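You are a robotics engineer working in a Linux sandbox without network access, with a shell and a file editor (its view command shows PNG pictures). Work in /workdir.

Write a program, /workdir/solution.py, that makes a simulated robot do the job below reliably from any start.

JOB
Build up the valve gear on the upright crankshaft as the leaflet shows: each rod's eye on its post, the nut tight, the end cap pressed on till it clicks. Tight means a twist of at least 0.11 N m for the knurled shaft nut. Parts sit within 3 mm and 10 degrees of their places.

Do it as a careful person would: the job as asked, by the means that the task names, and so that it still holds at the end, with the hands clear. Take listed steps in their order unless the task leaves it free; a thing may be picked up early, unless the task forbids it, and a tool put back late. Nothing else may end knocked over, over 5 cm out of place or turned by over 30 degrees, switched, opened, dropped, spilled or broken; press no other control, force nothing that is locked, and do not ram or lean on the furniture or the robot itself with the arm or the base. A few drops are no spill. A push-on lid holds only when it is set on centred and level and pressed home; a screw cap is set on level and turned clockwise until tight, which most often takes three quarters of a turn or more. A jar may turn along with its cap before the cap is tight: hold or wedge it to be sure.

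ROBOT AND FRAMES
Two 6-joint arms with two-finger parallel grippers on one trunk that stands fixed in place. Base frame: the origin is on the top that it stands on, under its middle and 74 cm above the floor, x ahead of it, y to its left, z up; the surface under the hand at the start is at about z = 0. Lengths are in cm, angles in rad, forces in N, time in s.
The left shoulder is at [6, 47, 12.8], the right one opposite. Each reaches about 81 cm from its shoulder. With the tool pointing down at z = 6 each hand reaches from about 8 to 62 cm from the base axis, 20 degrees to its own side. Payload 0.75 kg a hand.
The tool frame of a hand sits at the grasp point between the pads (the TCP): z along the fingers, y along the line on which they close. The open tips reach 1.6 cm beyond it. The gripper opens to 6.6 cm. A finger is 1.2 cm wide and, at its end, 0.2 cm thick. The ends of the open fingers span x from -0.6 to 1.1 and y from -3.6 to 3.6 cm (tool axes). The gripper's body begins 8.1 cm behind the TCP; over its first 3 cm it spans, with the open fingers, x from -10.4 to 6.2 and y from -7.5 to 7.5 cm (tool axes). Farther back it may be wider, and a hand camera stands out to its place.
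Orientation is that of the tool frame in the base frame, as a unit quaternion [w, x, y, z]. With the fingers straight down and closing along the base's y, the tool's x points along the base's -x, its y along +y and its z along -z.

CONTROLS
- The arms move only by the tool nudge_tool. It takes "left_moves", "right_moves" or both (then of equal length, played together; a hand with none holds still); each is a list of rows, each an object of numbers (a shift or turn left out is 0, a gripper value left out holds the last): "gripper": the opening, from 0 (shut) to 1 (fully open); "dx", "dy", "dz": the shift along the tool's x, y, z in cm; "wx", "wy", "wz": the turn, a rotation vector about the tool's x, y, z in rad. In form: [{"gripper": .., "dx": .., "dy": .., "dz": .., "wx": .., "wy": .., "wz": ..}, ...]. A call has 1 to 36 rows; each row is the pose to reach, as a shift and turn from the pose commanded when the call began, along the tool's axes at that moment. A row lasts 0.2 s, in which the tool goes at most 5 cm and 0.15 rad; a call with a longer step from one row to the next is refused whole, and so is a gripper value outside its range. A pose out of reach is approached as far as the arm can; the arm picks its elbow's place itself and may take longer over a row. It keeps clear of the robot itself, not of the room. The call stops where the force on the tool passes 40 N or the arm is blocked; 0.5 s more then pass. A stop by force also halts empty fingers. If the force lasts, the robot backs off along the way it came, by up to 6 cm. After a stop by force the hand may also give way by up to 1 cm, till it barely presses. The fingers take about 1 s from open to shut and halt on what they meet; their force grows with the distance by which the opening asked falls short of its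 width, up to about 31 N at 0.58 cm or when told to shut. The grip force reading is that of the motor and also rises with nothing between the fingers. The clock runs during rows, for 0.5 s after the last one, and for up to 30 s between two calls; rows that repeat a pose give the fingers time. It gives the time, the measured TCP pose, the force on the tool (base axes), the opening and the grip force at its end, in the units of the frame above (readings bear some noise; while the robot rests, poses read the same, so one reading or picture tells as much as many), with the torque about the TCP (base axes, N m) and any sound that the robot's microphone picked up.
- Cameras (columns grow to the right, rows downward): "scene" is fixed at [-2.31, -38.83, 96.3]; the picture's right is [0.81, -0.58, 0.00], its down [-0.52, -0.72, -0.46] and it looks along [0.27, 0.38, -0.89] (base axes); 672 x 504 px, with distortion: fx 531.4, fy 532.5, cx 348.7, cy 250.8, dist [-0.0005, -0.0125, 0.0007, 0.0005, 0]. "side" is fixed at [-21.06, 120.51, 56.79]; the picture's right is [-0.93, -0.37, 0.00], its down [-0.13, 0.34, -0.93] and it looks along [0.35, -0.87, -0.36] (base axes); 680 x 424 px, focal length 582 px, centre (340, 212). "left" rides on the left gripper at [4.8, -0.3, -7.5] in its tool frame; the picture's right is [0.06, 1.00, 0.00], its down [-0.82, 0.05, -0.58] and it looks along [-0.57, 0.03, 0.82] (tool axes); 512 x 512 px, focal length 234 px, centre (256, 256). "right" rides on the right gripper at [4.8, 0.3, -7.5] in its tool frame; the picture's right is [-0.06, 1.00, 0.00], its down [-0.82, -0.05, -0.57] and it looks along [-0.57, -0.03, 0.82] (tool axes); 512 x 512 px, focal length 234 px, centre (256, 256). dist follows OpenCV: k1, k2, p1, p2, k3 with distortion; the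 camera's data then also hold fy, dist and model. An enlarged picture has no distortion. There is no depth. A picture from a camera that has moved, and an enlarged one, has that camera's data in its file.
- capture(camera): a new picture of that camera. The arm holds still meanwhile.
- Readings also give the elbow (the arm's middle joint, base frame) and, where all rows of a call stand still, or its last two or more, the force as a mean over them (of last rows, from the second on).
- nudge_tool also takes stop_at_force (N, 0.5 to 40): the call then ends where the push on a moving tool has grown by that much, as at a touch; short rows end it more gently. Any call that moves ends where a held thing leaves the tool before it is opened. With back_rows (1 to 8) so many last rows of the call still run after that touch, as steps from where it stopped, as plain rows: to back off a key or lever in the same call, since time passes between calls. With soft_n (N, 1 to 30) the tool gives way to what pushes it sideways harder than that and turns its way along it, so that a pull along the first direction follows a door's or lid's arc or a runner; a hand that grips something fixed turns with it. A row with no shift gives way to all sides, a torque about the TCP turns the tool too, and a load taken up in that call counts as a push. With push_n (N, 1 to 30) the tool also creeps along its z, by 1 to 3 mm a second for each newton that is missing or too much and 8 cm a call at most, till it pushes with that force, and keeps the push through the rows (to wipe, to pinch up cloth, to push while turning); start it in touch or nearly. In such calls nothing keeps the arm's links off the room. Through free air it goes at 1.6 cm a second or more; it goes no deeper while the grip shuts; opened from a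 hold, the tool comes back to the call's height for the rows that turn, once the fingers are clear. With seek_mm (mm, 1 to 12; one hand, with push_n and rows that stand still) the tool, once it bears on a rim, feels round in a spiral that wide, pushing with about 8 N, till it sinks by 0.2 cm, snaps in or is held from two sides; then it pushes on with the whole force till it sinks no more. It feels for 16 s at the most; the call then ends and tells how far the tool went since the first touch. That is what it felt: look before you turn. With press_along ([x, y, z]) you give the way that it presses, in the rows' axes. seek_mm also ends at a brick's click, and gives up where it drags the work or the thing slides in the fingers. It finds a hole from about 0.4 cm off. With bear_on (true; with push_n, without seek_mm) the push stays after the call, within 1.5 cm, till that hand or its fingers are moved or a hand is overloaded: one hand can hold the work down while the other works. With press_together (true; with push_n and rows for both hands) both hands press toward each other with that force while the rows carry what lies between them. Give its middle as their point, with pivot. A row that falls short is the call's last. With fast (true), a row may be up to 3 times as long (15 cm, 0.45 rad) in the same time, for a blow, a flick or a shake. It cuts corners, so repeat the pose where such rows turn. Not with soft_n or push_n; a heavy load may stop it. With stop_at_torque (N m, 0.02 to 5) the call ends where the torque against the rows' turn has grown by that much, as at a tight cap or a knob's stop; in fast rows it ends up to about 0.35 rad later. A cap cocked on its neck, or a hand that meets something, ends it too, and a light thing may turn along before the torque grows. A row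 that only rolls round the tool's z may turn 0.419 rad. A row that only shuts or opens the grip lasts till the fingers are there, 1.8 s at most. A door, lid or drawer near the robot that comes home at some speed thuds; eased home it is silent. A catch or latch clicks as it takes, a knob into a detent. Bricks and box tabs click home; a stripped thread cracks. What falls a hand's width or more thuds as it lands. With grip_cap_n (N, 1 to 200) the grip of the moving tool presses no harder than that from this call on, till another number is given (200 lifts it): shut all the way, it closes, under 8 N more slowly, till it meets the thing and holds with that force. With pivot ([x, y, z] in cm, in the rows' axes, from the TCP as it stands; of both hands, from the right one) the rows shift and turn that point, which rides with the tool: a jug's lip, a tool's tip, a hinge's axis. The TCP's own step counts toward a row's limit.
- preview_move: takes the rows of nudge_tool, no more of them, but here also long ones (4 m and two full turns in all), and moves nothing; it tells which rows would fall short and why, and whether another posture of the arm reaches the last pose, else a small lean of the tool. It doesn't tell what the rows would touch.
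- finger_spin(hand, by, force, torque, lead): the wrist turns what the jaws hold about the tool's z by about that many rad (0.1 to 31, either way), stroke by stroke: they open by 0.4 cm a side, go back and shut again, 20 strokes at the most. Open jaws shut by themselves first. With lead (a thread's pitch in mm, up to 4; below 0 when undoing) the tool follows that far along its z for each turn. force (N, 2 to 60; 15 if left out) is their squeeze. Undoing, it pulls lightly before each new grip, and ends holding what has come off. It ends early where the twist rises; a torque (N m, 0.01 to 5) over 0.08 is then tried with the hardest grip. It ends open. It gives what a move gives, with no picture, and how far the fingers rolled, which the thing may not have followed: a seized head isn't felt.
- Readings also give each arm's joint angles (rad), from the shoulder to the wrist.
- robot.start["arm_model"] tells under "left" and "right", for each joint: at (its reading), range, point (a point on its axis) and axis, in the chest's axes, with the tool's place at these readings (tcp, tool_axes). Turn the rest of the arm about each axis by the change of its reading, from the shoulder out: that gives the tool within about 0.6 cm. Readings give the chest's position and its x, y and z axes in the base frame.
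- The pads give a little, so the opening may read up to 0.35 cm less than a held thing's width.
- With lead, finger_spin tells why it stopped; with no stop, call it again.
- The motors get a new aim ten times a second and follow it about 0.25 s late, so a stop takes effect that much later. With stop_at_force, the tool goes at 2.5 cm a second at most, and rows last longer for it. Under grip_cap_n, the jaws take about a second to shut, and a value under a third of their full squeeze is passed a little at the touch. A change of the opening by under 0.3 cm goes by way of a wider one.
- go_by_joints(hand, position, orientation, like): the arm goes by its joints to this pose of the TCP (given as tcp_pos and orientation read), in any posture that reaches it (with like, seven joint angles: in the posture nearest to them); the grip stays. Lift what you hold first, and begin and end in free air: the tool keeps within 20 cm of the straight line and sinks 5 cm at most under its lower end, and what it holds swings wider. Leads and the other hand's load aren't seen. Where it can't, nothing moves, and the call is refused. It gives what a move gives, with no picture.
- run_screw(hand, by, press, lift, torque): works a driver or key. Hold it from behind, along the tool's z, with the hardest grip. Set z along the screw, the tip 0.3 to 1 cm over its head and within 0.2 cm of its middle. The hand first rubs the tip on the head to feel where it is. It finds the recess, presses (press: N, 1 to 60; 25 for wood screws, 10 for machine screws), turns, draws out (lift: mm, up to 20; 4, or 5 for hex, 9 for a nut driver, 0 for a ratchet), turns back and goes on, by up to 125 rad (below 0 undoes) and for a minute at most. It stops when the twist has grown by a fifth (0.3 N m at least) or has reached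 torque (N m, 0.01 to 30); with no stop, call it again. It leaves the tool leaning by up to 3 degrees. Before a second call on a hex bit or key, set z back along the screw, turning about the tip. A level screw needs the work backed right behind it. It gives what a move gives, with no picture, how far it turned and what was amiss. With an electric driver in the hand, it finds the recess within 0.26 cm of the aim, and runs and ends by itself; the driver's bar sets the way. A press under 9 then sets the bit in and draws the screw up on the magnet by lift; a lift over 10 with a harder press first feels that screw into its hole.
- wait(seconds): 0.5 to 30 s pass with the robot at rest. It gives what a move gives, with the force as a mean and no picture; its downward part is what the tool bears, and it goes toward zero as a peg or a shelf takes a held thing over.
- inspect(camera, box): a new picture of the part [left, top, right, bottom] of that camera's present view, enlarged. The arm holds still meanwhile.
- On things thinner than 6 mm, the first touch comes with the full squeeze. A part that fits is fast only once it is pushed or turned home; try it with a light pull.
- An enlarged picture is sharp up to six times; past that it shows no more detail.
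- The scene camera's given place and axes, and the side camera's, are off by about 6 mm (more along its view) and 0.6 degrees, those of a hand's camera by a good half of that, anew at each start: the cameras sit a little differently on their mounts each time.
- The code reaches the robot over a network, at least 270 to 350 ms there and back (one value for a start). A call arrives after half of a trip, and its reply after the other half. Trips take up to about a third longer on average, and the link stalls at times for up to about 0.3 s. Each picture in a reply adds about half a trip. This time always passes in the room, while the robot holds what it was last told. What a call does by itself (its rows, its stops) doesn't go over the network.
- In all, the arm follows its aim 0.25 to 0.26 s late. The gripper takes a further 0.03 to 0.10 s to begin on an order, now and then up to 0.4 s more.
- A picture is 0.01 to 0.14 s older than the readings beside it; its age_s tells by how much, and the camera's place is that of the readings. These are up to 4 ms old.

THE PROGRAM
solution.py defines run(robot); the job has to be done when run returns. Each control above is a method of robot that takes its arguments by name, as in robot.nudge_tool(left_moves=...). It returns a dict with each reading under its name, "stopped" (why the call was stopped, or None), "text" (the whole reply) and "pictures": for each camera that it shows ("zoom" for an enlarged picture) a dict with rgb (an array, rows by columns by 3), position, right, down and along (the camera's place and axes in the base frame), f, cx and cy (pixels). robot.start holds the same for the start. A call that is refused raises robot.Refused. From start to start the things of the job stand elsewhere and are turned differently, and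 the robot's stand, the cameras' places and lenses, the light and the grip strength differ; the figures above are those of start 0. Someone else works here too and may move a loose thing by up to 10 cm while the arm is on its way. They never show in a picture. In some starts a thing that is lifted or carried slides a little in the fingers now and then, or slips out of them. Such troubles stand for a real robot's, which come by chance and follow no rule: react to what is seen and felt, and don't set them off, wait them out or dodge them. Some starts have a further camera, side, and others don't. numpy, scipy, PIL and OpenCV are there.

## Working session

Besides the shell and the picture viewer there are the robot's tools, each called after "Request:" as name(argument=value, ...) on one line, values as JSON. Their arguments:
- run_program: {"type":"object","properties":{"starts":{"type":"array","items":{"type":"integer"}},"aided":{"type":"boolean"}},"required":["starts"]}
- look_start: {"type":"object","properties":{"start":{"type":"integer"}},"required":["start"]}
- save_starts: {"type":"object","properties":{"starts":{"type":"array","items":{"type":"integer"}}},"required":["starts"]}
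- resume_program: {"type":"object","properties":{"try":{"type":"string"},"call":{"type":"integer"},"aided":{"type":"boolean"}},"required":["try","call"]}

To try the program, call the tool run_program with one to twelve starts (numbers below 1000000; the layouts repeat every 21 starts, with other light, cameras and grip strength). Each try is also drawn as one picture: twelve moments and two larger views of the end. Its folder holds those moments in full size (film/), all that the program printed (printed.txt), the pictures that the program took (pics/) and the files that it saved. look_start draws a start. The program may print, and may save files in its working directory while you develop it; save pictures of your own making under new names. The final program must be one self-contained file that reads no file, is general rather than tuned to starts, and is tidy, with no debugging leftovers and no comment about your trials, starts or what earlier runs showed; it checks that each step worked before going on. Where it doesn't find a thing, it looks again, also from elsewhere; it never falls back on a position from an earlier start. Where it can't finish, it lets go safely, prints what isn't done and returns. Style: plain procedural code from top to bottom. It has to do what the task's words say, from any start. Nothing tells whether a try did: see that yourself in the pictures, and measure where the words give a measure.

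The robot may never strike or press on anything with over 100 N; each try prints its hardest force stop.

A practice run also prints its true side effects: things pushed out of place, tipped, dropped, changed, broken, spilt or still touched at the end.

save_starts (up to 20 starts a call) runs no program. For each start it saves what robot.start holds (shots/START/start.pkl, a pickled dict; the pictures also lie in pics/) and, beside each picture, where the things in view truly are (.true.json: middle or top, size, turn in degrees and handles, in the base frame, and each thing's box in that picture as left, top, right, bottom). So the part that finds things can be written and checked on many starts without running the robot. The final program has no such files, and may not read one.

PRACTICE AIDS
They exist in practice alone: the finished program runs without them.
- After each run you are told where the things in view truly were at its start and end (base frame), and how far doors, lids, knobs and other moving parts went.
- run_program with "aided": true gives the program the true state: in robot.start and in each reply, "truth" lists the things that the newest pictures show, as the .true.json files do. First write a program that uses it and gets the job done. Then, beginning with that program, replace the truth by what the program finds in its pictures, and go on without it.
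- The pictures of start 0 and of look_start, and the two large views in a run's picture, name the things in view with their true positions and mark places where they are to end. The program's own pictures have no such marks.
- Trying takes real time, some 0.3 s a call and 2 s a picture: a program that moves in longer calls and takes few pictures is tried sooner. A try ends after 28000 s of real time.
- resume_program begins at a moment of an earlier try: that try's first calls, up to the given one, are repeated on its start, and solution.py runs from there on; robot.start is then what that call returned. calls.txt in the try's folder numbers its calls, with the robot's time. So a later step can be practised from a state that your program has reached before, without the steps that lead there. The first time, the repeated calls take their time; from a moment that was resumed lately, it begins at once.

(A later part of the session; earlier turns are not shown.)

```bash
cd /workdir && cat dev/src/f_calibrate.py dev/src/g_survey.py
```

```text
# ---------------------------------------------------------------- looking, and learning the arms' errors

def behind_fingers(hand, opening=None):
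    """A test of which points in the hand camera's frame the fingers hide."""
    mount, half = camera_mount(hand), (opening or state[hand]["width"]) / 2

    def covered(seen):
        ray = apply(mount, seen) - mount[:3, 3]
        out = np.zeros(len(seen), bool)
        for x, reach in ((-1.5, -1.7), (-0.7, 0.4), (-0.25, TIP), (0.3, TIP), (0.9, TIP), (1.3, -0.5), (2.0, -3.5)):
            t = (x - mount[0, 3]) / np.minimum(ray[:, 0], -1e-6)
            p = mount[:3, 3] + t[:, None] * ray
            out |= (t < 1.05) & (p[:, 2] < reach) & ((abs(p[:, 1]) > half - 0.12 + 0.1 * (TIP - p[:, 2])) | (p[:, 2] < -5.5))
        return out
    return covered


def behind(model, T, also):
    """A test of which points in a camera's frame are hidden by a model at the pose T, or by what another test knows."""
    back = inv(T)
    return lambda seen: hidden(apply(back, seen), back[:3, 3], model["solids"]) | also(seen)


def behind_hand(hand):
    """A test of which points in the hand camera's frame the fingers, or the part in them, hide."""
    name = state[hand]["holds"]
    return behind(PARTS[name], inv(camera_mount(hand)) @ state[hand]["held"], behind_fingers(hand)) if name else behind_fingers(hand)


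def behind_work(hand):
    """A test of which points in the hand camera's frame the hand, the stand or the leaflet hides."""
    camera, normal = camera_pose(hand), np.array([np.cos(LEAFLET_LEAN), 0, -np.sin(LEAFLET_LEAN)])
    nearer = behind({"solids": built_stand()["solids"][1:]}, inv(camera) @ state["stand"], behind_hand(hand))
    T = inv(state["leaflet"]) @ camera

    def covered(seen):
        points, eye = apply(T, seen), T[:3, 3]
        through = eye + (points - eye) * (eye @ normal / ((eye - points) @ normal + 1e-9))[:, None]
        return nearer(seen) | ((points @ normal > 0) & (abs(through[:, 1]) < 21) & (through[:, 2] < 26.5))
    return covered


def photograph(hand, points=None, margin=1.15):
    """A picture by the hand's camera, enlarged on these points of the room if any are given."""
    if points is None:
        return state["robot"].capture(camera=hand)["pictures"][hand]
    at = pixels(state[hand]["lens"], apply(inv(camera_pose(hand)), points))
    half = float(np.clip(np.ptp(at, axis=0).max() / 2 * margin, 43, 255))
    x, y = np.clip((at.min(0) + at.max(0)) / 2, half, 511 - half).tolist()
    return state["robot"].inspect(camera=hand, box=[x - half, y - half, x + half, y + half])["pictures"]["zoom"]


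def viewpoint(hand, target, distance, lean, roll, sway=0.0, ahead=0.2):
    """Joint readings that put target at a distance from the camera, in the clear part of its picture."""
    way = outward(hand, target)
    R = turn(sway * way) @ hand_down(hand, target, np.arctan2(-way[1], -way[0]) + roll, lean)[:3, :3]
    return solve(hand, pose(target - R @ (MOUNT[hand][:3, 3] + distance * np.array([-np.sin(ahead), 0, np.cos(ahead)])), R))


def search_stand(picture, camera, covered):
    """The best match for the stand in a picture: its score and its pose in the room."""
    centre, size, cell = np.array([30, 0, PLATE_TOP]), 160, 0.4
    spectrum = smooth_spectrum(plan_view(picture, camera, centre, size, cell, covered), 0.7)
    guesses = []
    for yaw in np.radians(np.arange(-180, 180, 4)):
        scores = match_map(spectrum, PLATE, camera, centre, upright(*centre[:2], 0, yaw), cell)
        row, column = np.unravel_index(scores.argmax(), scores.shape)
        guesses.append((scores.max(), *(centre[:2] + (np.array([column, row]) - size // 2) * cell), 0, yaw))
    found = []
    for guess in sorted(guesses, reverse=True)[:4]:
        T = fit([picture], PLATE, inv(camera) @ upright(*guess[1:]), 8, 0.3, (1, 1, 1, 0.06, 0.06, 0.06), covered, 1.5)[0]
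        T, score, _ = fit([picture], built_stand(), T, 5, 0.2, (0.5, 0.5, 0.5, 0.04, 0.04, 0.04), covered)
        found.append((score, camera @ T))
    return max(found, key=lambda f: f[0])


def adjust():
    """Least squares for the joints' zero errors, the cameras' seats and the stand's place, from all sightings.
    Returns how badly each sighting agrees with the result."""
    spread = np.r_[np.tile([0.035] * 6 + [0.35] * 3 + [0.006] * 3, 2), 100, 100, 100]
    x = np.r_[state["left"]["errors"], state["right"]["errors"], state["stand"][:2, 3], heading(state["stand"])]

    def misfit(x, hand, q, seen):
        errors = x[12 * HANDS.index(hand):][:12]
        camera = to_pose(errors[6:]) @ MOUNT[hand]
        if q is None:
            return to_vector(inv(seen) @ inv(camera))
        return to_vector(inv(seen) @ inv(links(hand, q + errors[:6])[0] @ camera) @ upright(x[24], x[25], 0, x[26]))

    for _ in range(3):
        H, pull = np.diag(spread ** -2.0), -x * spread ** -2.0
        for hand, q, seen, weight in state["sightings"]:
            r, J = misfit(x, hand, q, seen), np.zeros((6, 27))
            for i in [*range(12 * HANDS.index(hand), 12 * HANDS.index(hand) + 12), 24, 25, 26]:
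                J[:, i] = (misfit(x + 1e-5 * np.eye(27)[i], hand, q, seen) - r) / 1e-5
            H, pull = H + J.T @ weight @ J, pull - J.T @ weight @ r
        x = x + np.linalg.solve(H, pull)
    state["left"]["errors"], state["right"]["errors"], state["stand"] = x[:12], x[12:24], upright(x[24], x[25], 0, x[26])
    return [misfit(x, *sighting) @ weight @ misfit(x, *sighting) for *sighting, weight in state["sightings"]]


def stand_corners():
    return apply(state["stand"], np.vstack([grid([-4.8, 7.8], [-9.5, 9.5], [0]), [(0, 0, STUD_TOP)],
                                            [(x, y, top + PIN_LENGTH) for x, y, top in POSTS.values()]]))


def sight_stand(hand, first):
    """Fits the stand in a new picture and notes the sighting; drops any that is at odds with the others."""
    picture, camera, covered = photograph(hand, None if first else stand_corners(), 1.3), camera_pose(hand), behind_fingers(hand)
    for T in (None if first else state["stand"], None):
        T = inv(camera) @ (search_stand(picture, camera, covered)[1] if T is None else T)
        T = fit([picture], PLATE, T, 16, 0.3, (1, 1, 1, 0.04, 0.04, 0.04), covered, 1.5)[0]
        T, score, doubt = fit([picture], bare_stand(), T, 6, 0.15, (0.5, 0.5, 0.5, 0.04, 0.04, 0.04), covered)
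        print('sight',hand,'%.2f'%score)
        if score > 0.72 and norm((camera @ T - state["stand"])[:3, 3]) < 7:
            state["sightings"].append((hand, state[hand]["q"], T, inv(doubt + np.diag([0.06] * 3 + [0.002] * 3) ** 2)))
            misfits = [misfit * (q is not None) for misfit, (_, q, *_) in zip(adjust(), state["sightings"])]
            print('misfits',np.array(misfits).round())
            if stand_sightings(hand) > 3 and max(misfits) > 30:
                del state["sightings"][np.argmax(misfits)]
                adjust()
            return


def stand_sightings(hand):
    return sum(other == hand and q is not None for other, q, *_ in state["sightings"])


def sight_fingers(hand, picture):
    """Fits the open fingers in a picture, which shows where the camera sits on the hand."""
    fits = [fit([picture], finger_edges(state[hand]["width"]), inv(shifted(MOUNT[hand], shift)), 8, 0.1, [0.3] * 3 + [0.004] * 3)
            for shift in grid([-0.5, 0, 0.5], [-0.3, 0.3], [-0.5, 0, 0.5])]
    T, score, doubt = max(fits, key=lambda f: f[1])
    print('fingers',hand,'%.2f'%score)
    if score > 0.78:
        state["sightings"].append((hand, None, T, inv(doubt + np.diag([0.04] * 3 + [0.01] * 3) ** 2)))
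        adjust()
    return score > 0.78


def calibrate(hand, wanted):
    """Views the stand in postures that differ widely, which shows how far the arm's readings are off."""
    target, tried = apply(state["stand"], (0, 0, 5)), []
    fingers_seen = sight_fingers(hand, state["robot"].start["pictures"][hand])
    make_way(hand)
    while len(tried) < wanted + 6 and (stand_sightings(hand) < wanted or not fingers_seen):
        first = stand_sightings(hand) == 0
        views = [viewpoint(hand, target, distance, lean, roll, sway) for distance in (26, 31)
                 for lean in (-0.15, 0.1, 0.35, 0.6) for roll in (-2.4, -1.2, 0, 1.2, 2.4) for sway in (-0.25, 0, 0.25)]
        views = [q for q in views if q is not None and clearance(hand, q) > (5 if first else 3)]
        if not views:
            break
        if first:
            q = sorted(views, key=lambda q: norm(q - state[hand]["q"]))[min(3 * len(tried), len(views) - 1)]
        else:
            q = max(views, key=lambda q: min(norm((q - old) * [2, 2, 2, 1.5, 1.5, 0.6]) for old in tried))
        travel(hand, q)
        tried.append(q)
        sight_stand(hand, first)
        fingers_seen = fingers_seen or sight_fingers(hand, photograph(hand))
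    if stand_sightings(hand) < 2:
        raise Trouble("the %s hand's camera does not make out the stand" % hand)


def start_views():
    """The first pictures, each with its camera's pose and a test of what the fingers hide."""
    pictures = state["robot"].start["pictures"]
    return ([(pictures[hand], camera_pose(hand, state[hand]["first"]), behind_fingers(hand, FULL_OPENING)) for hand in HANDS]
            + [(pictures["scene"], given_pose(pictures["scene"]), None)])


def find_stand():
    """Finds the stand in the first pictures, or else in new ones from higher up."""
    views = start_views()
    for hand, yaw in zip(HANDS * 3, (0, 0, 0.8, -0.8, -0.8, 0.8)):
        score, T = max((search_stand(*view) for view in views), key=lambda f: f[0])
        print('stand score %.2f'%score)
        if score > 0.62:
            state["stand"] = upright(T[0, 3], T[1, 3], 0, heading(T))
            return
        slide(hand, hand_down(hand, (28, 18 * SIDE[hand], TRAVEL_HEIGHT + 1), np.pi + yaw, 0.15))
        views = [(photograph(hand), camera_pose(hand), behind_fingers(hand))]
    raise Trouble("the stand is not found")


def find_leaflet():
    """Finds the leaflet, which stands behind the work, so that the hands can keep off it."""
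    points, ways = edges(leaflet_edges(), np.array([-20, 0, 30]), 1.3)
    places, best = grid(np.arange(38, 66, 0.7), np.arange(-45, 45, 0.7), [0]), []
    views = [(picture, inv(camera), fft.ifft2(smooth_spectrum(edge_field(tones(picture, 0.7)), 2.0)))
             for picture, camera, _ in start_views()]
    for yaw in np.radians(np.arange(-10, 11, 2)):
        scores = 0
        for picture, back, field in views:
            at, ahead = (pixels(picture, apply(back, places[:, None] + p @ about_z(yaw).T)) for p in (points, points + 0.1 * ways))
            use, along = inside(picture, at), (ahead - at) @ [1, 1j]
            columns, rows = np.rint(at * use[..., None]).astype(int).transpose(2, 0, 1)
            scores = scores - (field[rows, columns] * np.conj(along) ** 2 / (abs(along) ** 2 + 1e-9) * use).real.mean(1)
        best.append((scores.max(), upright(*places[scores.argmax()], yaw)))
    state["leaflet"] = max(best, key=lambda f: f[0])[1]

# ---------------------------------------------------------------- finding and measuring the parts

def flat_scores(picture, model, T):
    """For each turn of a part about its axis, in steps of 3 degrees, how clearly the picture has the bore's flat there."""
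    a, radii = np.radians(np.arange(0, 360, 3)), np.arange(0.42, 0.7, 0.01)
    points = np.stack([np.outer(np.cos(a), radii), np.outer(np.sin(a), radii), np.full((120, len(radii)), model["height"])], -1)
    view = np.log(tones_at(picture, apply(T, points), 1.4))
    slope = norm(np.gradient(view, axis=1), axis=2)
    slope = slope / (slope.max(1, keepdims=True) + 0.02)
    span = np.arange(-11, 12)
    columns = np.rint((BORE_FLAT / np.cos(np.radians(3 * span)) - 0.42) / 0.01).astype(int)
    rows = (np.arange(120)[:, None] + 60 + span) % 120
    return (slope[rows, columns] - slope[:, 18:23].max(1)[rows]).mean(1)


def measure(picture, camera, name, guess, span, turns, prior, covered=None, about_ring=False):
    """Searches round a guess for a part, up to span away and at the given turns; returns its pose and score."""
    model = PARTS[name]
    local, centre = inv(guess) @ camera, np.r_[(0, 0) if about_ring else model["centre"], model["height"]]
    size = 160
    cell = max(2.2 * (span + model["radius"] + 3 * about_ring) / size, 0.04)
    spectrum = smooth_spectrum(plan_view(picture, local, centre, size, cell, covered), max(0.7, 0.05 / cell))
    ticks = (np.arange(size) - size // 2) * cell
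    near = np.hypot(*np.meshgrid(ticks, ticks)) <= span
    found = []
    for yaw in [0] if model["even"] else turns:
        place = pose(centre) @ upright(0, 0, 0, yaw) @ pose(-centre)
        scores = match_map(spectrum, model, local, centre, place, cell) * near
        row, column = np.unravel_index(scores.argmax(), scores.shape)
        found.append((scores.max(), shifted(place, (ticks[column], ticks[row], 0))))
    T = inv(local) @ max(found, key=lambda f: f[0])[1]
    scale = picture["f"] / T[2, 3]
    step = max(0.04, 5 / scale)
    T, score, _ = fit([picture], model, T, np.clip(0.1 * scale, 4, 14), step, prior, covered, 2.0)
    if model["keyed"] and not model["centre"].any() and len(turns) > 12:
        T = T @ upright(0, 0, 0, np.radians(3 * flat_scores(picture, model, T).argmax()))
    T, score, _ = fit([picture], model, T, 4, step, prior, covered)
    return camera @ T, score


def likeness(picture, camera, name, T, covered):
    """How well the picture has both a part's outline and its inner marks, in their place and direction."""
    model, local, size, cell = PARTS[name], inv(T) @ camera, 160, 0.07
    centre = np.r_[model["centre"], model["height"]]
    spectrum = smooth_spectrum(plan_view(picture, local, centre, size, cell, covered), 0.5)
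    with_edges = lambda which: {**model, "solids": [(*solid[:3], which) for solid in model["solids"]]}
    halves = ({**model, "marks": []}, with_edges("")) if model["marks"] else (with_edges("tb"), with_edges("s"))
    shares = [match_map(spectrum, half, local, centre, np.eye(4), cell)[size // 2, size // 2] for half in halves]
    return np.sqrt(np.maximum(shares, 0).prod())


def colour_of(picture, camera, name, T):
    model = PARTS[name]
    points = grid(np.linspace(2.4, 4.6, 6), [-0.15, 0.15], [0.8]) if model["length"] else around(UP * model["height"], model["face"])
    r, g, b = np.median(tones_at(picture, apply(inv(camera) @ T, points)[None], 0.7)[0], 0) - 25
    if g > 1.25 * r + 8:
        return "green"
    return "glare" if min(r, g) > 220 else "gold" if r - b > 0.19 * (r + b) + 8 else "dark" if r < 70 else "grey"


def renamed(item, name):
    """The same sheave, taken for one whose flat lies another way."""
    old, new = (complex(*PARTS[n]["centre"]) for n in (item["name"], name))
    return {**item, "name": name, "pose": item["pose"] @ upright(0, 0, 0, np.angle(old / new))}


def named_by_flat(picture, camera, item):
    """A sheave under the name that its flat and its colour bear out best."""
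    def support(other):
        scores = flat_scores(picture, PARTS[other["name"]], inv(camera) @ other["pose"])
        colour = colour_of(picture, camera, other["name"], other["pose"])
        return scores[np.arange(-3, 4)].max() + 0.2 * (colour in PARTS[other["name"]]["colours"])

    return max((renamed(item, name) for name in SHEAVES), key=support)


def overlap(a, b):
    return any(gap_to_part(p["name"], p["pose"], middle(q["name"], q["pose"])[None, :2])[0] < 0.2 for p, q in ((a, b), (b, a)))


def floor_at(point):
    x, y, _ = apply(inv(state["stand"]), point)
    return PLATE_TOP if -4.8 < x < 7.8 and abs(y) < 9.5 else 0.2


def ring_candidates(picture, camera, covered, centre, half):
    """Places where the picture has the circles of some part, the clearest first."""
    size, cell, eye = 32 * int(half / 1.6 + 3), 0.1, camera[:3, 3]
    plane = np.r_[centre[:2], floor_at(centre) + 1]
    spectrum, found = smooth_spectrum(plan_view(picture, camera, plane, size, cell, covered), 0.6), []
    for name in [name for name in PARTS if name not in SHEAVES[1:] and not PARTS[name]["over"]]:
        z, *radii = PARTS[name]["rings"]
        scale = (eye[2] - plane[2]) / (eye[2] - plane[2] + 1 - z)
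        scores = match_map(spectrum, {"solids": [], "marks": [(0, 0, r * scale, 0) for r in radii]}, camera, plane, pose(plane), cell)
        for row, column in zip(*np.nonzero((scores == ndimage.maximum_filter(scores, 15)) & (scores > 0.38))):
            ray = plane + np.array([column - size // 2, row - size // 2, 0]) * cell - eye
            floor = floor_at(eye + ray)
            place = np.r_[(eye + ray * (floor + z - eye[2]) / ray[2])[:2], floor]
            found.append((scores[row, column] + PARTS[name]["lead"], name, place))
    return sorted(found, key=lambda f: -f[0])[:40]


def spot_parts(picture, camera, covered, centre, half):
    """The loose parts that a picture shows round centre."""
    found = []
    for promise, name, place in ring_candidates(picture, camera, covered, centre, half):
        model, is_rod = PARTS[name], PARTS[name]["length"] > 0
        if any(other["score"] > promise + 0.1 and gap_to_part(other["name"], other["pose"], place[None, :2])[0] < 0 for other in found):
            continue
        guess = pose(place - np.r_[model["centre"], 0] * (not is_rod))
        T, _ = measure(picture, camera, name, guess, 0.5, np.radians(np.arange(0, 360, 5 if is_rod else 20)),
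                       (0.3, 0.3, 0.25, 0.01, 0.01, 0.1), covered, is_rod)
        colour = colour_of(picture, camera, name, T)
        item = {"name": name, "pose": upright(*T[:3, 3], heading(T)), "sure": False}
        if name in SHEAVES:
            item = renamed(item, next((other for other in SHEAVES if colour in PARTS[other]["colours"]), name))
        doubts = sum(old["name"] == item["name"] and overlap(old, item) for old in state["doubted"])
        match = likeness(picture, camera, name, T, covered) - 0.15 * (doubts + (colour not in PARTS[item["name"]]["colours"]))
        if match > 0.45:
            found = with_part(found, {**item, "score": match + model["lead"]})
    return found


def with_part(items, item):
    """The list with item in place of weaker sightings at its place."""
    rivals = [other for other in items if overlap(other, item)]
    if any(other["sure"] > item["sure"] or other["sure"] == item["sure"] and other["score"] > item["score"] for other in rivals):
        return items
    return [other for other in items if not overlap(other, item)] + [item]


def forget(item):
    state["loose"] = [other for other in state["loose"] if other is not item]


def note_clutter(picture, camera, covered, centre, half):
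    """Notes where on the table the picture shows edges: rims, parts and other things that lie there."""
    size, cell, centre = int(half / 0.125) * 2, 0.125, np.r_[centre[:2], 0.8]
    rows, columns = np.nonzero(abs(plan_view(picture, camera, centre, size, cell, covered)) > 0.75)
    old = state["clutter"]
    seen = apply(inv(camera), np.c_[old, np.full(len(old), centre[2])])
    renewed = inside(picture, pixels(picture, seen)) & ~covered(seen) & (abs(old - centre[:2]).max(1) < half)
    state["clutter"] = np.vstack([old[~renewed], (np.c_[columns, rows] - size // 2) * cell + centre[:2]])


def overlook(target, turned=0.0, half=14):
    """Brings a hand's camera over a place on the table and notes what lies round it."""
    views = []
    for hand in HANDS:
        for lean in (0, 0.2, -0.25, 0.4, -0.5, 0.6):
            for roll_by in (0, 0.8, -0.8):
                q = viewpoint(hand, target, 32, lean, roll_by + turned, 0, 0.12)
                if q is not None and clearance(hand, q, floor=15) > 2.5:
                    views.append((abs(lean) + 0.1 * abs(roll_by) + 0.01 * norm(target - SHOULDER[hand]), hand, q))
    if not views:
        return
    _, hand, q = min(views, key=lambda view: view[0])
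    make_way(hand)
    if state[hand]["width"] < FULL_OPENING - 0.3:
        grip(hand, FULL_OPENING)
    travel(hand, q)
    view = photograph(hand, around(target, half), 1.0), camera_pose(hand), behind_work(hand)
    note_clutter(*view, target, half)
    items = spot_parts(*view, target, half)
    note_survey(hand,view,target,items)
    for item in items:
        state["loose"] = with_part(state["loose"], item)


def table_places(shift=0.0):
    """Places from which the pictures cover all that the hands can reach."""
    return [np.array([x - shift, y + shift, 0.5]) for row, y in enumerate(np.arange(-33.5, 39, 18)) for x in (15, 33, 51)[::(-1) ** row]]


def best_sighting(name):
    """The likeliest loose part of that name; a sheave that has not been seen from close by may be any sheave."""
    items = [item for item in state["loose"] if item["name"] == name or name in SHEAVES and item["name"] in SHEAVES and not item["sure"]]
    return max(items, key=lambda item: (item["name"] == name, item["score"]), default=None)


def find(name):
    """A sighting of a loose part. Where there is none, looks near where it was lost, then everywhere, twice."""
    lost, state["lost"] = state["lost"], None
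    shifts = [] if lost is None else [(0, 0), (7, 7), (-7, 7), (-7, -7), (7, -7)]
    views = [(np.r_[lost[:2] + shift, 0.5], 0) for shift in shifts]
    views += [(place, 1.0) for place in table_places()] + [(place, -1.0) for place in table_places(6)]
    for place, turned in views:
        if best_sighting(name):
            break
        overlook(place, turned)
    if not best_sighting(name):
        raise Trouble("the %s is not found" % name)
    return best_sighting(name)
```

```bash
cd /workdir && cat dev/src/h_handle.py
```

```text
# ---------------------------------------------------------------- picking up and putting down

HOVER = 5.0
OVER_STUD = STUD_TOP + 1.9


def opening_for(name):
    return min(PARTS[name]["width"] + 1.2, FULL_OPENING)


def held_pose(hand, q=None):
    return tool_pose(hand, q) @ state[hand]["held"]


def at_height(T, z):
    return shifted(T, UP * (z - T[2, 3]))


def eased(hand, T, held, most=0.16):
    """Joint readings that hold a part at T, tipped away from the shoulder no more than the arm's reach requires."""
    for lean in np.arange(0, most + 0.001, 0.02):
        R = turn(lean * np.cross(outward(hand, T[:3, 3]), UP))
        q = solve(hand, pose(T[:3, 3], R @ T[:3, :3]) @ inv(held))
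        if q is not None:
            return q
    return None


def delivery(hand, index, held):
    """The pose in which the hand can set a part that it holds this way on its seat, or None."""
    name, seat = STEPS[index]
    seat = state["stand"] @ seat
    if not PARTS[name]["keyed"]:
        way = -outward(hand, seat[:3, 3])
        seat = seat @ upright(0, 0, 0, np.arctan2(way[1], way[0]) - heading(seat @ inv(held)))
    rod = PARTS[name]["length"] > 0
    level_from = seat[2, 3] + 2 if rod else max(seat[2, 3], SHOULDER_TOP) + 0.5
    path = [eased(hand, seat, held, 0), eased(hand, at_height(seat, level_from), held, 0.04),
            eased(hand, at_height(seat, OVER_STUD), held)]
    if any(q is None or abs(q[5]) > JOINT_HIGH[5] - 0.08 for q in path) or rod and held[0, 0] < 0:
        return None
    return seat


def column_is_clear(hand, T, opening):
    """Whether the tool can go straight between T and its hovering place above."""
    path = [solve(hand, shifted(T, UP * rise)) for rise in (-0.4, 0, HOVER / 2, HOVER)]
    return (all(q is not None and abs(q[5]) < JOINT_HIGH[5] - 0.04 for q in path) and np.ptp([q[5] for q in path]) < 1
            and all(clearance(hand, q, opening) > 0.6 for q in path[1:]))


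def pitched(yaw, pitch):
    """The hand's orientation with the camera's side toward yaw and lowered by pitch."""
    return about_z(yaw) @ about_y(pitch) @ HEAD_DOWN


def grasp_pose(name, T, R):
    """A leaning hand pinches near the lower corner of its pads, high enough for both fingertips to clear the table."""
    model, corner = PARTS[name], 0.7 * np.clip(R[2, 0], -0.55, 0.55)
    height = (0.46 - abs(corner)) * abs(R[2, 0]) + max(model["tips"], 0.1 + (opening_for(name) / 2 + 0.1) * abs(R[2, 1]))
    on_axis = PINCH[0] * (name == "nut" and R[2, 2] < -0.999)
    return pose(middle(name, T) + T[:3, 2] * height - R @ (PINCH - (corner + on_axis, 0, 0)), R)


def grips(hand, item, level_only=False):
    """Tool poses in which the hand can take a loose part, each with its cost, the best first."""
    name, T = item["name"], item["pose"]
    model, place, found = PARTS[name], middle(name, T), []
    near = state["clutter"][norm(state["clutter"] - place[:2], axis=1) < 6]
    near = near[gap_to_part(name, T, near) > 0.35]
    near = np.c_[near, np.full(len(near), place[2] + 0.8)]
    if model["length"] or 0 < model["over"] < 3:
        yaws = heading(T) + np.array([0, np.pi])
    else:
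        yaws = np.angle(outward(hand, place)[:2] @ [1, 1j]) + np.radians(np.arange(0, 360, 10))
    turns = [pitched(yaw, 0) for yaw in yaws]
    if not level_only:
        turns += [hand_down(hand, place, yaw, lean)[:3, :3] for lean in np.arange(-5, 5) * 0.15 if lean for yaw in yaws]
        turns += [pitched(yaw, pitch) for pitch in (-0.7, -0.6, -0.45, -0.25, 0.25, 0.45, 0.6, 0.7) for yaw in yaws]
    for R in turns:
        goal = grasp_pose(name, T, R)
        q = solve(hand, goal)
        if q is None:
            continue
        beyond = abs(apply(inv(goal), near) - PINCH)[:, :2] - (0.55, opening_for(name) / 2 + 0.6)
        clutter = np.exp(-(np.maximum(beyond, 0) ** 2).sum(1) / 0.3 ** 2).sum() / 15
        lean = 8 * (0.65 - R[2, 0]) if model["over"] else 3 * np.arccos(min(-R[2, 2], 1))
        shunned = sum(4 * (old[:3, 1] @ R[:, 1]) ** 8 for old in state["shunned"] if norm((old - goal)[:2, 3]) < 2)
        change = to_vector(inv(tool_pose(hand)) @ shifted(goal, UP * HOVER))
        stay = 0.5 * item.get("looks", 0) * (norm(change[:3]) < 3 and norm(change[3:]) < 0.12)
        found.append((clutter + lean + 10 * abs(R[:, 1] @ T[:3, 2]) + shunned + 0.15 * abs(q[5]) - stay, goal))
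    return ((cost, goal) for cost, goal in sorted(found, key=lambda f: f[0]) if column_is_clear(hand, goal, opening_for(name)))


def direct_grips(item, index):
    """For each hand that can take a part straight to its seat, the cost and tool pose of its best grip."""
    for hand in HANDS if item["name"] == STEPS[index][0] and tilt(item["pose"]) < 0.05 else ():
        far = norm((state["stand"][:3, 3] - SHOULDER[hand])[:2])
        for cost, goal in grips(hand, item, True) if far < 59 else ():
            if delivery(hand, index, inv(goal) @ item["pose"]) is not None:
                yield cost + 0.25 * max(far - 50, 0), hand, goal
                break


def best_grip(item, index):
    """The hand and tool pose for taking a loose part, and whether it can go straight to its seat so held."""
    found = [(*option, True) for option in direct_grips(item, index)]
    found += [(cost + 3, hand, goal, False) for hand in HANDS for cost, goal in islice(grips(hand, item), 1)]
    if not found:
        forget(item)
        state["doubted"].append(item)
        raise Trouble("the %s lies out of reach" % item["name"])
    return min(found, key=lambda f: f[0])[1:]


def closer_sighting(picture, camera, covered, item):
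    """Measures a loose part in a picture from close by; returns the new sighting, or None if it is not there."""
    name, prior = item["name"], (0.3, 0.3, 0.3, 0.01, 0.01, 0.1)
    turns = np.radians(np.arange(0, 360, 4 if PARTS[name]["length"] else 10))
    T = measure(picture, camera, name, item["pose"], 2.0, turns, prior, covered)[0]
    if name in SHEAVES:
        item = named_by_flat(picture, camera, {"name": name, "pose": T})
        name = item["name"]
        T = measure(picture, camera, name, item["pose"], 0.3, [0], prior, covered)[0]
    match = likeness(picture, camera, name, T, covered)
    note('look',name,picture,inv(camera)@T,match,to_vector(inv(item["pose"])@T),covered=covered)
    if match < 0.42:
        return None
    return {"name": name, "pose": upright(*T[:3, 3], heading(T)), "score": match + PARTS[name]["lead"], "sure": True}


def look_at_part(hand, item):
    """Puts a sighting from close by in place of an earlier one, and returns it."""
    name, camera, covered = item["name"], camera_pose(hand), behind_work(hand)
    centre, half = middle(name, item["pose"]), min(PARTS[name]["radius"] + 2.2, 5)
    picture = photograph(hand, np.vstack([around(centre, half), outline_points(name, item["pose"])]), 1.05)
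    note_clutter(picture, camera, covered, centre, half + 1)
    forget(item)
    seen = closer_sighting(picture, camera, covered, item)
    if seen is None:
        state["doubted"].append(item)
        state["lost"] = centre
        raise Trouble("the %s is not where it was seen" % name)
    seen["looks"] = item.get("looks", 0) + 1
    state["loose"] = [other for other in state["loose"] if not overlap(other, seen)] + [seen]
    return seen


def look_at_held(hand, on_stand=False):
    """Measures how the part sits in the fingers and notes it. Returns whether it is seen there."""
    name, guess, camera = state[hand]["holds"], held_pose(hand), camera_pose(hand)
    picture, covered = photograph(hand, outline_points(name, guess), 1.25), behind_fingers(hand)
    if on_stand:
        covered = behind(bare_stand(), inv(camera) @ state["stand"], covered)
    turns = np.radians(np.arange(-20, 21, 4) if on_stand or PARTS[name]["length"] else np.arange(0, 360, 10))
    T, score = measure(picture, camera, name, guess, 0.8, turns, (0.3, 0.3, 0.3, 0.1, 0.1, 0.1), covered)
    note('held',name,picture,inv(camera)@T,score,to_vector(inv(guess)@T),covered=covered)
    if score > PARTS[name]["least"]:
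        state[hand]["held"] = inv(tool_pose(hand)) @ T
    return score > PARTS[name]["least"]


def fingers_hold(hand, name):
    return -(0.9 if PARTS[name]["over"] else 0.35) < state[hand]["width"] - PARTS[name]["width"] < 0.12


def take(hand, item, goal):
    name, held, item["looks"] = item["name"], inv(goal) @ item["pose"], 0
    slide(hand, shifted(goal, UP * 1.7), opening=opening_for(name))
    home_in(hand, shifted(item["pose"], UP * 1.7), held, 0.2, 0.6, 0.06)
    state["shunned"].append(goal)
    for height in (0.7, 0):
        slide(hand, shifted(goal, UP * height), 1.0)
        if (tool_pose(hand) - goal)[2, 3] > height + 0.3 and state["reply"][hand + "_ft_force"][2] > 12:
            raise Trouble("a fingertip lands on something beside the %s" % name)
    home_in(hand, item["pose"], held, 0.12, 0.12, 0.03, 4)
    if (tool_pose(hand) - goal)[2, 3] > 0.3:
        raise Trouble("the fingers do not get down beside the %s" % name)
    print('at grasp',(tool_pose(hand)-goal)[:3,3])
    grip(hand, 0)
    print('width',state[hand]['width'],state['reply'][hand+'_grasp_force'])
    if not fingers_hold(hand, name):
        raise Trouble("the fingers did not close on the %s" % name)
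    state["shunned"].pop()
    state[hand].update(holds=name, held=held)
    forget(item)
    state["clutter"] = state["clutter"][gap_to_part(name, item["pose"], state["clutter"]) > 0.6]
    slide(hand, shifted(tool_pose(hand), UP * HOVER))


def open_fingers(hand):
    name, state[hand]["holds"] = state[hand]["holds"], None
    grip(hand, opening_for(name))


def free_spots(name):
    """Poses for a part on the bare table or a tray's floor, the roomiest and handiest first."""
    taken = cKDTree(np.vstack([state["clutter"], apply(state["stand"], grid(np.arange(-5, 8), np.arange(-9, 10), [0]))[:, :2],
                               *[outline_points(item["name"], item["pose"])[:, :2] for item in state["loose"]]]))
    found = []
    for x, y, _ in grid(np.arange(10, 47, 2.0), np.arange(-36, 37, 2.0), [0]):
        for yaw in np.radians(np.arange(0, 360, 30)):
            T = upright(x, y, 0, yaw) @ pose(-np.r_[PARTS[name]["centre"], 0])
            room = min(taken.query(np.vstack([outline_points(name, T)[:, :2], (x, y)]))[0].min(), 2.5)
            if room < 0.8 and not PARTS[name]["length"]:
                break
            if room > 0.8:
                found.append((np.hypot(x - 14, y) / 10 - room, T))
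    return [T for _, T in sorted(found, key=lambda f: f[0])]


def set_down(hand, index):
    """Puts the held part where a hand can take it on to its seat."""
    look_at_held(hand)
    name, held = state[hand]["holds"], state[hand]["held"]
    for T in free_spots(name):
        if column_is_clear(hand, T @ inv(held), opening_for(name)) and (
                PARTS[name]["over"] or any(direct_grips({"name": name, "pose": T}, index))):
            break
    else:
        raise Trouble("there is no free place for the %s" % name)
    travel(hand, solve(hand, at_height(T, HOVER) @ inv(held)))
    look_at_held(hand)
    slide(hand, at_height(T, 1.2) @ inv(state[hand]["held"]))
    slide(hand, at_height(T, -0.35) @ inv(state[hand]["held"]), 0.6, free=False)
    T = held_pose(hand)
    print('set down at',T[:3,3],tilt(T))
    if T[2, 3] > 0.8:
        state["clutter"] = np.vstack([state["clutter"], outline_points(name, T)[:, :2]])
        raise Trouble("something lies where the %s was to go" % name)
    open_fingers(hand)
    state["loose"].append({"name": name, "pose": upright(*T[:2, 3], np.clip(T[2, 3], 0, 0.4), heading(T)), "score": 2, "sure": True})
    slide(hand, shifted(tool_pose(hand), UP * HOVER))


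def tip_upright(hand):
    """Tips a part that was taken up fallen over, and lets it settle upright. Returns False if the grip does not allow that."""
    name, held = state[hand]["holds"], state[hand]["held"]
    wanted = PARTS[name]["over"] - np.arcsin(held[0, 2])
    pitch = min(wanted, 1.35 if PARTS[name]["over"] > 3 else 1.0)
    if wanted - pitch > 1.2 or 0 < PARTS[name]["over"] < 3 and held[0, 0] < 0:
        return False
    height = max(PARTS[name]["radius"] + 0.4, 1.9 - ((HAND_BODY - PINCH) @ pitched(0, pitch)[2]).min())
    for spot in free_spots("flywheel"):
        goal = pose(spot[:3, 3] + UP * height, pitched(heading(spot), pitch)) @ pose(-PINCH)
        if column_is_clear(hand, goal, opening_for(name)) and route(hand, state[hand]["q"], solve(hand, shifted(goal, UP * HOVER))):
            break
    else:
        return False
    travel(hand, solve(hand, shifted(goal, UP * HOVER)))
    slide(hand, goal, 1.5)
    print('tip',name,'%.2f %.2f %.1f'%(wanted,pitch,height),goal[:3,3],state[hand]['q'])
    open_fingers(hand)
    state["lost"] = spot[:3, 3]
    slide(hand, shifted(goal, UP * HOVER))
    return True


def hover_over(index):
    """Brings a hand over the part of a step and measures it.
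    Returns the sighting, the hand, its grasp and whether that leads straight to the seat."""
    name, item = STEPS[index][0], None
    for _ in range(9):
        seen = item is not None and item["name"] in postures(name)
        item = item if seen else find(name)
        hand, goal, direct = best_grip(item, index)
        change = to_vector(inv(tool_pose(hand)) @ shifted(goal, UP * HOVER))
        if seen and norm(change[:3]) < 3 and norm(change[3:]) < 0.5:
            return item, hand, goal, direct
        make_way(hand)
        if state[hand]["width"] < min(opening_for(name) + 2, FULL_OPENING) - 0.3:
            grip(hand, FULL_OPENING)
        travel(hand, solve(hand, shifted(goal, UP * HOVER)))
        item = look_at_part(hand, item)
    raise Trouble("there is no way to take the %s" % name)


def fetch(index):
    """Takes up the part of a step so that it can be put on; returns the hand that holds it."""
    for _ in range(5):
        item, hand, goal, direct = hover_over(index)
        print('take',item['name'],hand,'direct',direct,item['pose'][:3,3],'lean %.2f'%np.arccos(-goal[2,2]))
        take(hand, item, goal)
        if direct:
            return hand
        if not (PARTS[item["name"]]["over"] and tip_upright(hand)):
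            set_down(hand, index)
    raise Trouble("the %s cannot be brought within reach" % STEPS[index][0])
```

```bash
cd /workdir && cat dev/src/j_assemble.py dev/src/k_main.py; cat /tmp/t.py; cat dev/det3.py
```

```text
# ---------------------------------------------------------------- putting the parts on

FEEL_ROUND = [(0, 0, 0)] * 2 + [(r * np.cos(a), r * np.sin(a), 0) for r in (0.16, 0.3) for a in np.radians([0, 120, 240, 60, 180, 300])]
LOWEST_TIPS, LOWEST_ROD = STUD_TOP - 9.3, STUD_TOP - 10.05
THREAD_TOP, PITCH, FREE_TURN, TIGHT = 18.2, 0.125, 26.0, 0.16


def carry(hand, goal, speed=0.8, **options):
    """Moves the held part straight to goal."""
    start = held_pose(hand)
    count = int(norm((goal - start)[:3, 3]) / speed) + 1
    path = [eased(hand, between(start, goal, (i + 1) / count), state[hand]["held"], 0.24) for i in range(count)]
    if any(q is None for q in path):
        raise Trouble("a place on the stand is out of reach")
    follow(hand, path, 1.5 * speed, **options)


def peck(hand, goal, depth, tolerance):
    """Aims the wrist so that the part will pass through goal, then lowers it by the shoulder to depth below that."""
    held = state[hand]["held"]
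    home_in(hand, goal, held, tolerance, np.inf, 0.2 * tolerance, 8)
    q = state[hand]["q"].copy()
    q[1] = trimmed(hand, shifted(goal, -UP * depth), held)[1]
    follow(hand, [q], 0.35, free=False)


def pass_edge(hand, seat, edge, through, tolerance):
    """Lowers the held part past the height of an edge to the height through, feeling round if it is held up."""
    for offset in FEEL_ROUND:
        goal = shifted(at_height(seat, edge), state[hand]["bias"] + offset)
        carry(hand, shifted(goal, UP * 0.5))
        peck(hand, goal, edge - through + 0.5, tolerance)
        if through <= held_pose(hand)[2, 3] < edge - 0.15:
            carry(hand, at_height(held_pose(hand), through - 0.5), 0.4, free=False)
        print('peck',edge,np.array(offset),(held_pose(hand)-at_height(seat,0))[:3,3],state['reply'][hand+'_ft_force'])
        if held_pose(hand)[2, 3] < through:
            return
        carry(hand, at_height(held_pose(hand), edge + 0.6))
        look_at_held(hand, True)
    raise Trouble("the %s does not go on" % state[hand]["holds"])


def lower_to(hand, seat, z):
    """Slides the held part down the shaft to the height z."""
    while held_pose(hand)[2, 3] > z + 0.45:
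        height = max(z, held_pose(hand)[2, 3] - 3)
        carry(hand, shifted(at_height(seat, height), state[hand]["bias"]), free=False)
        if held_pose(hand)[2, 3] > height + 1.0:
            raise Trouble("the %s jams on the way down" % state[hand]["holds"])
        if height == z:
            break


def push_till_click(hand, seat):
    for z in np.arange(seat[2, 3] - 0.3, seat[2, 3] - 3.5, -0.3):
        if state["clicked"] or state["reply"][hand + "_ft_force"][2] > 28:
            break
        carry(hand, shifted(at_height(seat, z), state[hand]["bias"]), 0.3, free=False)
        print('push',(held_pose(hand)-seat)[:3,3],state['reply'][hand+'_ft_force'],state['reply'].get('heard'))


def is_seated(name, T, seat):
    """Whether a part at T is down on its seat; the nut may also be anywhere on the thread."""
    turned, above = abs(wrap(heading(T) - heading(seat))) * PARTS[name]["keyed"], (T - seat)[2, 3]
    highest = THREAD_TOP - seat[2, 3] if name == "nut" else 0
    return norm((T - seat)[:2, 3]) < 0.3 and -0.35 < above < highest + 0.35 and tilt(T) < 0.12 and turned < 0.15


def look_at_seat(hand, name, seat):
    """Makes sure that a part that has been let go is on its seat, and learns from it just where the shaft is."""
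    camera = camera_pose(hand)
    picture = photograph(hand, outline_points(name, seat), 1.3)
    covered = behind(bare_stand(), inv(camera) @ state["stand"], behind_fingers(hand))
    T, score = measure(picture, camera, name, seat, 0.5, np.radians([-4, 0, 4]), (0.2, 0.2, 0.3, 0.03, 0.03, 0.1), covered)
    note('seat',name,picture,inv(camera)@T,score,to_vector(inv(seat)@T),covered=covered)
    if score < PARTS[name]["least"] or not is_seated(name, T, seat):
        raise Trouble("the %s is not on its seat" % name)
    state[hand]["bias"] += 0.4 * ((T - seat)[:3, 3] * [1, 1, 0] - state[hand]["bias"])


def withdraw(hand):
    """Raises the hand over the top of the stud."""
    carry(hand, at_height(held_pose(hand), OVER_STUD), 2.0)


def stand_has_moved(hand):
    """Looks whether the stand is still in its place, and notes the new one if it is not."""
    picture, camera, covered = photograph(hand), camera_pose(hand), behind_hand(hand)
    T, score, _ = fit([picture], built_stand(), inv(camera) @ state["stand"], 5, 0.15, (0.3, 0.3, 0.3, 0.003, 0.003, 0.03), covered)
    note('stand','',picture,T,score,to_vector(inv(state["stand"])@camera@T@pose(UP*17))-[0,0,17,0,0,0],model=built_stand(),covered=covered)
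    score, T = (score, camera @ T) if score > 0.72 else search_stand(picture, camera, covered)
    stand = upright(*apply(T, UP * SHOULDER_TOP)[:2], 0, heading(T))
    if score < 0.72 or norm((stand - state["stand"])[:2, 3]) < 0.5 and abs(wrap(heading(stand) - heading(state["stand"]))) < 0.04:
        return False
    print('STAND MOVED',score,stand[:3,3],heading(stand))
    state["stand"] = stand
    for either in HANDS:
        state[either]["bias"] = np.zeros(3)
    return True


def seat_for(hand, index):
    seat = delivery(hand, index, state[hand]["held"])
    if seat is None:
        raise Trouble("the %s cannot be put on as it sits in the fingers" % STEPS[index][0])
    return seat


def bring_over_stud(hand, index):
    state["carrier"] = hand
    for _ in range(3):
        travel(hand, eased(hand, at_height(seat_for(hand, index), OVER_STUD), state[hand]["held"]))
        if not look_at_held(hand):
            raise Trouble("the %s is not seen in the fingers" % STEPS[index][0])
        if not stand_has_moved(hand):
            break
    return seat_for(hand, index)


def slip_on(hand, index):
    """Puts the held part on the shaft, takes it down to its seat, or the nut to the thread, and lets go."""
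    name, seat = STEPS[index][0], bring_over_stud(hand, index)
    rest = at_height(seat, THREAD_TOP) if name == "nut" else seat
    z, state["clicked"] = rest[2, 3], False
    if PARTS[name]["length"]:
        carry(hand, shifted(at_height(seat, z + 2.2), state[hand]["bias"]), 1.5)
        look_at_held(hand, True)
        pass_edge(hand, seat, z + PIN_LENGTH, z + 0.65, 0.05)
        lowest = max(z, LOWEST_ROD)
    else:
        pass_edge(hand, seat, STUD_TOP, STUD_TOP - 0.4, 0.06 if name == "cap" else 0.1)
        if z < SHOULDER_TOP:
            pass_edge(hand, seat, SHOULDER_TOP, SHOULDER_TOP - 0.4, 0.06)
        lowest = max(z, LOWEST_TIPS - PARTS[name]["tips"])
    lower_to(hand, seat, lowest)
    if name == "cap":
        push_till_click(hand, seat)
    elif lowest == z:
        carry(hand, shifted(rest, state[hand]["bias"] - UP * 0.6), 0.4, free=False, rest=2)
    print('bottom',(held_pose(hand)-seat)[:3,3],state['reply'][hand+'_ft_force'])
    state["lost"] = seat[:3, 3]
    open_fingers(hand)
    look_at_seat(hand, name, rest)


def on_axis(hand, z):
    """The pose of a round part on the shaft at the height z, turned as the hand is."""
    return upright(*(state["stand"][:3, 3] + state[hand]["bias"])[:2], z, heading(held_pose(hand)))


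def grip_nut(hand, seat):
    """Winds the open hand back and shuts it on the nut, with the wrist's axis on the stud."""
    z = max(seat[2, 3], THREAD_TOP - state["turned"] * PITCH / (2 * np.pi))
    grip(hand, 3.3)
    if held_pose(hand)[2, 3] > z + 0.8:
        carry(hand, on_axis(hand, z))
    roll(hand, -6)
    home_in(hand, on_axis(hand, z), state[hand]["held"], 0.07, 0.15, 1)
    grip(hand, 0)
    if not fingers_hold(hand, "nut"):
        raise Trouble("the fingers did not close on the nut")
    carry(hand, shifted(held_pose(hand), -UP * 0.1), 0.3, free=False)


def stroke(hand):
    """Turns the nut as far as the wrist goes: at once while it runs free, then step by step. Returns whether it is tight."""
    if state["turned"] < FREE_TURN:
        before, state["turned"] = state["turned"], FREE_TURN
        state["turned"] = before + roll(hand, 6, 0.3, stop_at_torque=0.15)
        print('stroke %.1f %.3f'%(state['turned'],twist(hand)),(held_pose(hand)-state['stand'])[:3,3])
        return False
    twists, start = [0.0] * 5, held_pose(hand)
    while -SIDE[hand] * state[hand]["aim"][5] < JOINT_HIGH[5] - 0.1 and norm((held_pose(hand) - start)[:2, 3]) < 0.3:
        state["turned"] += roll(hand, 0.1 if max(twists[-2:]) > 0.12 else 0.25)
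        twists.append(twist(hand))
        if np.mean(twists[-5:]) > TIGHT:
            print('tight %.1f'%state['turned'],np.array(twists[5:]).round(2),(held_pose(hand)-state['stand'])[:3,3])
            return True
    print('steps %.1f'%state['turned'],np.array(twists[5:]).round(2),(held_pose(hand)-state['stand'])[:3,3])
    return False


def tighten(hand, seat):
    state[hand]["held"] = pose(UP * (PINCH[2] + PARTS["nut"]["tips"]), HEAD_DOWN)
    for _ in range(14):
        grip_nut(hand, seat)
        if stroke(hand):
            grip(hand, opening_for("nut"))
            roll(hand, SIDE[hand] * state[hand]["q"][5])
            look_at_seat(hand, "nut", seat)
            return
    raise Trouble("the nut does not come tight")


def press_home(hand, seat):
    """Presses the cap with the shut fingertips."""
    withdraw(hand)
    grip(hand, 0)
    state[hand]["held"] = pose(PINCH + UP * PARTS["cap"]["height"], HEAD_DOWN)
    carry(hand, on_axis(hand, seat[2, 3] + 0.8))
    home_in(hand, on_axis(hand, seat[2, 3] + 0.8), state[hand]["held"], 0.07, 0.3, 1)
    push_till_click(hand, on_axis(hand, seat[2, 3]))
    carry(hand, on_axis(hand, seat[2, 3] + 0.8))
    grip(hand, FULL_OPENING)
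    look_at_seat(hand, "cap", seat)
    if not state["clicked"]:
        raise Trouble("the cap does not click")

# ---------------------------------------------------------------- setting things right after a mishap

def near_shaft(place, reach):
    return place is not None and norm((place - state["stand"][:3, 3])[:2]) < reach


def lift_clear(hand, name):
    """Notes whether the part has gone from the fingers, and raises the hand straight off the work."""
    arm = state[hand]
    if arm["holds"]:
        grip(hand, 0, 6)
        if not fingers_hold(hand, arm["holds"]):
            state["lost"], state["carrier"], arm["holds"] = held_pose(hand)[:3, 3], hand, None
            print('LOST',name,state['lost'],arm['width'],where(name))
    if not arm["holds"] and arm["width"] < opening_for(name) - 0.3:
        grip(hand, opening_for(name))
    if arm["adrift"]:
        swing(hand, arm["q"])
    T = tool_pose(hand)
    if near_shaft(T[:3, 3], 4.5) and SHAFT_FOOT < T[2, 3] < OVER_STUD + 1:
        withdraw(hand)
    elif T[2, 3] < HOVER:
        follow(hand, straight(hand, T, shifted(T, UP * 4)) or [arm["q"]], 2.0)


def free_hands(index):
    """Gets both hands clear of the work, and empty."""
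    for hand in HANDS:
        lift_clear(hand, STEPS[index][0])
        if state[hand]["holds"]:
            set_down(hand, index)


def look_on_shaft(hand, index):
    """The pose of a step's part if it hangs or sits anywhere on the shaft, else None."""
    name, seat = STEPS[index][0], state["stand"] @ STEPS[index][1]
    make_way(hand)
    grip(hand, FULL_OPENING)
    travel(hand, eased(hand, at_height(seat_for(hand, index), OVER_STUD), state[hand]["held"]))
    stand_has_moved(hand)
    seat, camera = state["stand"] @ STEPS[index][1], camera_pose(hand)
    guesses = [at_height(seat, z) for z in (seat[2, 3], seat[2, 3] + 1, SHOULDER_TOP, STUD_TOP) if z >= seat[2, 3]]
    picture = photograph(hand, np.vstack([outline_points(name, T) for T in guesses]), 1.3)
    covered, found = behind(built_stand(), inv(camera) @ state["stand"], behind_fingers(hand)), []
    for guess in guesses:
        rod = PARTS[name]["length"] > 0
        T = measure(picture, camera, name, guess, 1.0, np.radians(np.arange(0, 360, 5)), (0.3, 0.3, 0.3, 0.08, 0.08, 0.1), covered, rod)[0]
        found.append((likeness(picture, camera, name, T, covered), T))
    match, T = max(found, key=lambda f: f[0])
    note('shaft',name,picture,inv(camera)@T,match,(to_vector(inv(seat)@T),[round(float(f[0]),2) for f in found],where(name)),covered=covered)
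    return T if match > 0.5 else None


def take_off(hand, name, T):
    """Takes a part that sits badly on the shaft and lifts it off again."""
    T = upright(*T[:2, 3], max(T[2, 3], LOWEST_ROD), heading(T))
    if not PARTS[name]["length"]:
        state[hand]["held"] = inv(grasp_pose(name, T, pitched(heading(tool_pose(hand)), 0))) @ T
    grip(hand, opening_for(name))
    carry(hand, at_height(T, OVER_STUD))
    carry(hand, T, 1.5)
    home_in(hand, T, state[hand]["held"], 0.1, 0.12, 0.03, 4)
    grip(hand, 0)
    if not fingers_hold(hand, name):
        raise Trouble("the fingers did not close on the %s" % name)
    state[hand]["holds"], state["lost"] = name, None
    withdraw(hand)


# ---------------------------------------------------------------- the job

def get_ready():
    """Finds the stand and the leaflet, learns the arms' errors and looks over the table."""
    find_stand()
    find_leaflet()
    for hand, views in zip(HANDS[::1 if state["stand"][1, 3] > 0 else -1], (6, 5)):
        calibrate(hand, views)
    find_leaflet()
    print('stand',state['stand'][:3,3],heading(state['stand']))
    for place in table_places():
        overlook(place)
    print('loose',[(i['name'],round(float(i['score']),2)) for i in state['loose']])


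def try_step(index):
    """Does a step from wherever an earlier attempt has left it."""
    name, hand = STEPS[index][0], state["carrier"]
    T = look_on_shaft(hand, index) if hand and near_shaft(state["lost"], 6) else None
    if T is None:
        hand = fetch(index)
        slip_on(hand, index)
    elif not is_seated(name, T, state["stand"] @ STEPS[index][1]):
        take_off(hand, name, T)
        slip_on(hand, index)
    if name == "nut":
        tighten(hand, state["stand"] @ STEPS[index][1])
    if name == "cap" and not state["clicked"]:
        press_home(hand, state["stand"] @ STEPS[index][1])
    withdraw(hand)


def do_step(index, attempts=10):
    state.update(lost=None, carrier=None)
    for attempt in range(attempts):
        try:
            if attempt:
                free_hands(index)
            return try_step(index)
        except (Trouble, state["robot"].Refused) as trouble:
            print('TROUBLE',trouble)
            if attempt == attempts - 1:
                raise


def let_go():
    """Puts down what the hands hold, as well as can be."""
    for _ in range(3):
        try:
            return free_hands(state["built"])
        except (Trouble, state["robot"].Refused):
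            continue


def run(robot):
    begin(robot)
    try:
        get_ready()
        for index in range(len(STEPS)):
            save('step%d'%index)
            do_step(index)
            state["built"] += 1
            print('DONE',index,STEPS[index][0])
    except (Trouble, robot.Refused) as trouble:
        print("Not done, because %s: %s." % (trouble, ", ".join(name for name, _ in STEPS[state["built"]:])))
        if "leaflet" not in state:
            return
        let_go()
    for hand in HANDS:
        try:
            park(hand)
        except (Trouble, robot.Refused) as trouble:
            print("The %s hand is not parked, because %s." % (hand, trouble))
import sys,time; sys.path.insert(0,'/workdir/dev')
import pickle,numpy as np,harness,core
from core import *
np.set_printoptions(precision=2,suppress=True,linewidth=200)
for n,m in PARTS.items():
    if m['over']: print(n,{k:np.round(m[k],2) for k in ('height','width','tips','radius','even')})
for run,step,ns,name in (('016_start3',6,(197,206,208),'brass sheave'),('016_start3',11,(423,),'nut'),('016_start1',9,(357,359),'flywheel')):
    d,_=pickle.load(open(f'runs/{run}/state_step{step}.pkl','rb')); state.clear(); state.update(d)
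    core.note=lambda *a,**k:0
    for p in harness.pics('runs/'+run,ns):
        h=p['cam']; take_readings(p['read']); cam=camera_pose(h); c=tool_pose(h)[:3,3]
        note_clutter(p,cam,behind_work(h),c,5)
        it=closer_sighting(p,cam,behind_work(h),dict(name=name,pose=upright(c[0],c[1],0.2))); it['looks']=1
        t0=time.time(); b=best_grip(it,step); t1=time.time()-t0
        G=sorted((round(np.degrees(heading(g)))%180,round(c,1)) for c,g in grips(h,it,True))
        print(run,p['n'],b[0],b[2],np.degrees(heading(b[1])).round(),np.arccos(-b[1][2,2]).round(2),'%.1fs'%t1,' '.join('%d:%.1f'%g for g in G[::2]))
import sys; sys.path.insert(0,'/workdir/dev')
from det0 import *
for run in sys.argv[1:]:
    S=load(run); true=state['loose']; state['built']=0; got=[]; t0=time.time()
    for s in S:
        h=s['hand']; state[h]['width']=6.6; state[h]['holds']=None
        core.camera_pose=lambda hand,q=None: s['cam']
        for it in spot_parts(s['pic'],s['cam'],behind_work(h),np.r_[s['target'],0.5],14): got=with_part(got,it)
    out=[]
    for it in true:
        m=[g for g in got if norm((middle(g['name'],g['pose'])-middle(it['name'],it['pose']))[:2])<1.3]
        got=[g for g in got if all(g is not x for x in m)]
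        out.append('%s:'%it['name'][:6]+','.join(('' if g['name']==it['name'] else 'WRONG '+g['name'])+'%.2f'%g['score']+('' if not PARTS[it['name']]['keyed'] or abs(wrap(heading(g['pose'])-heading(it['pose'])))<0.2 else '@') for g in m))
    print(run[5:],'%.0fs'%(time.time()-t0),' '.join(out),'| extra',[(g['name'],round(float(g['score']),2),g['pose'][:2,3].round()) for g in got])
```

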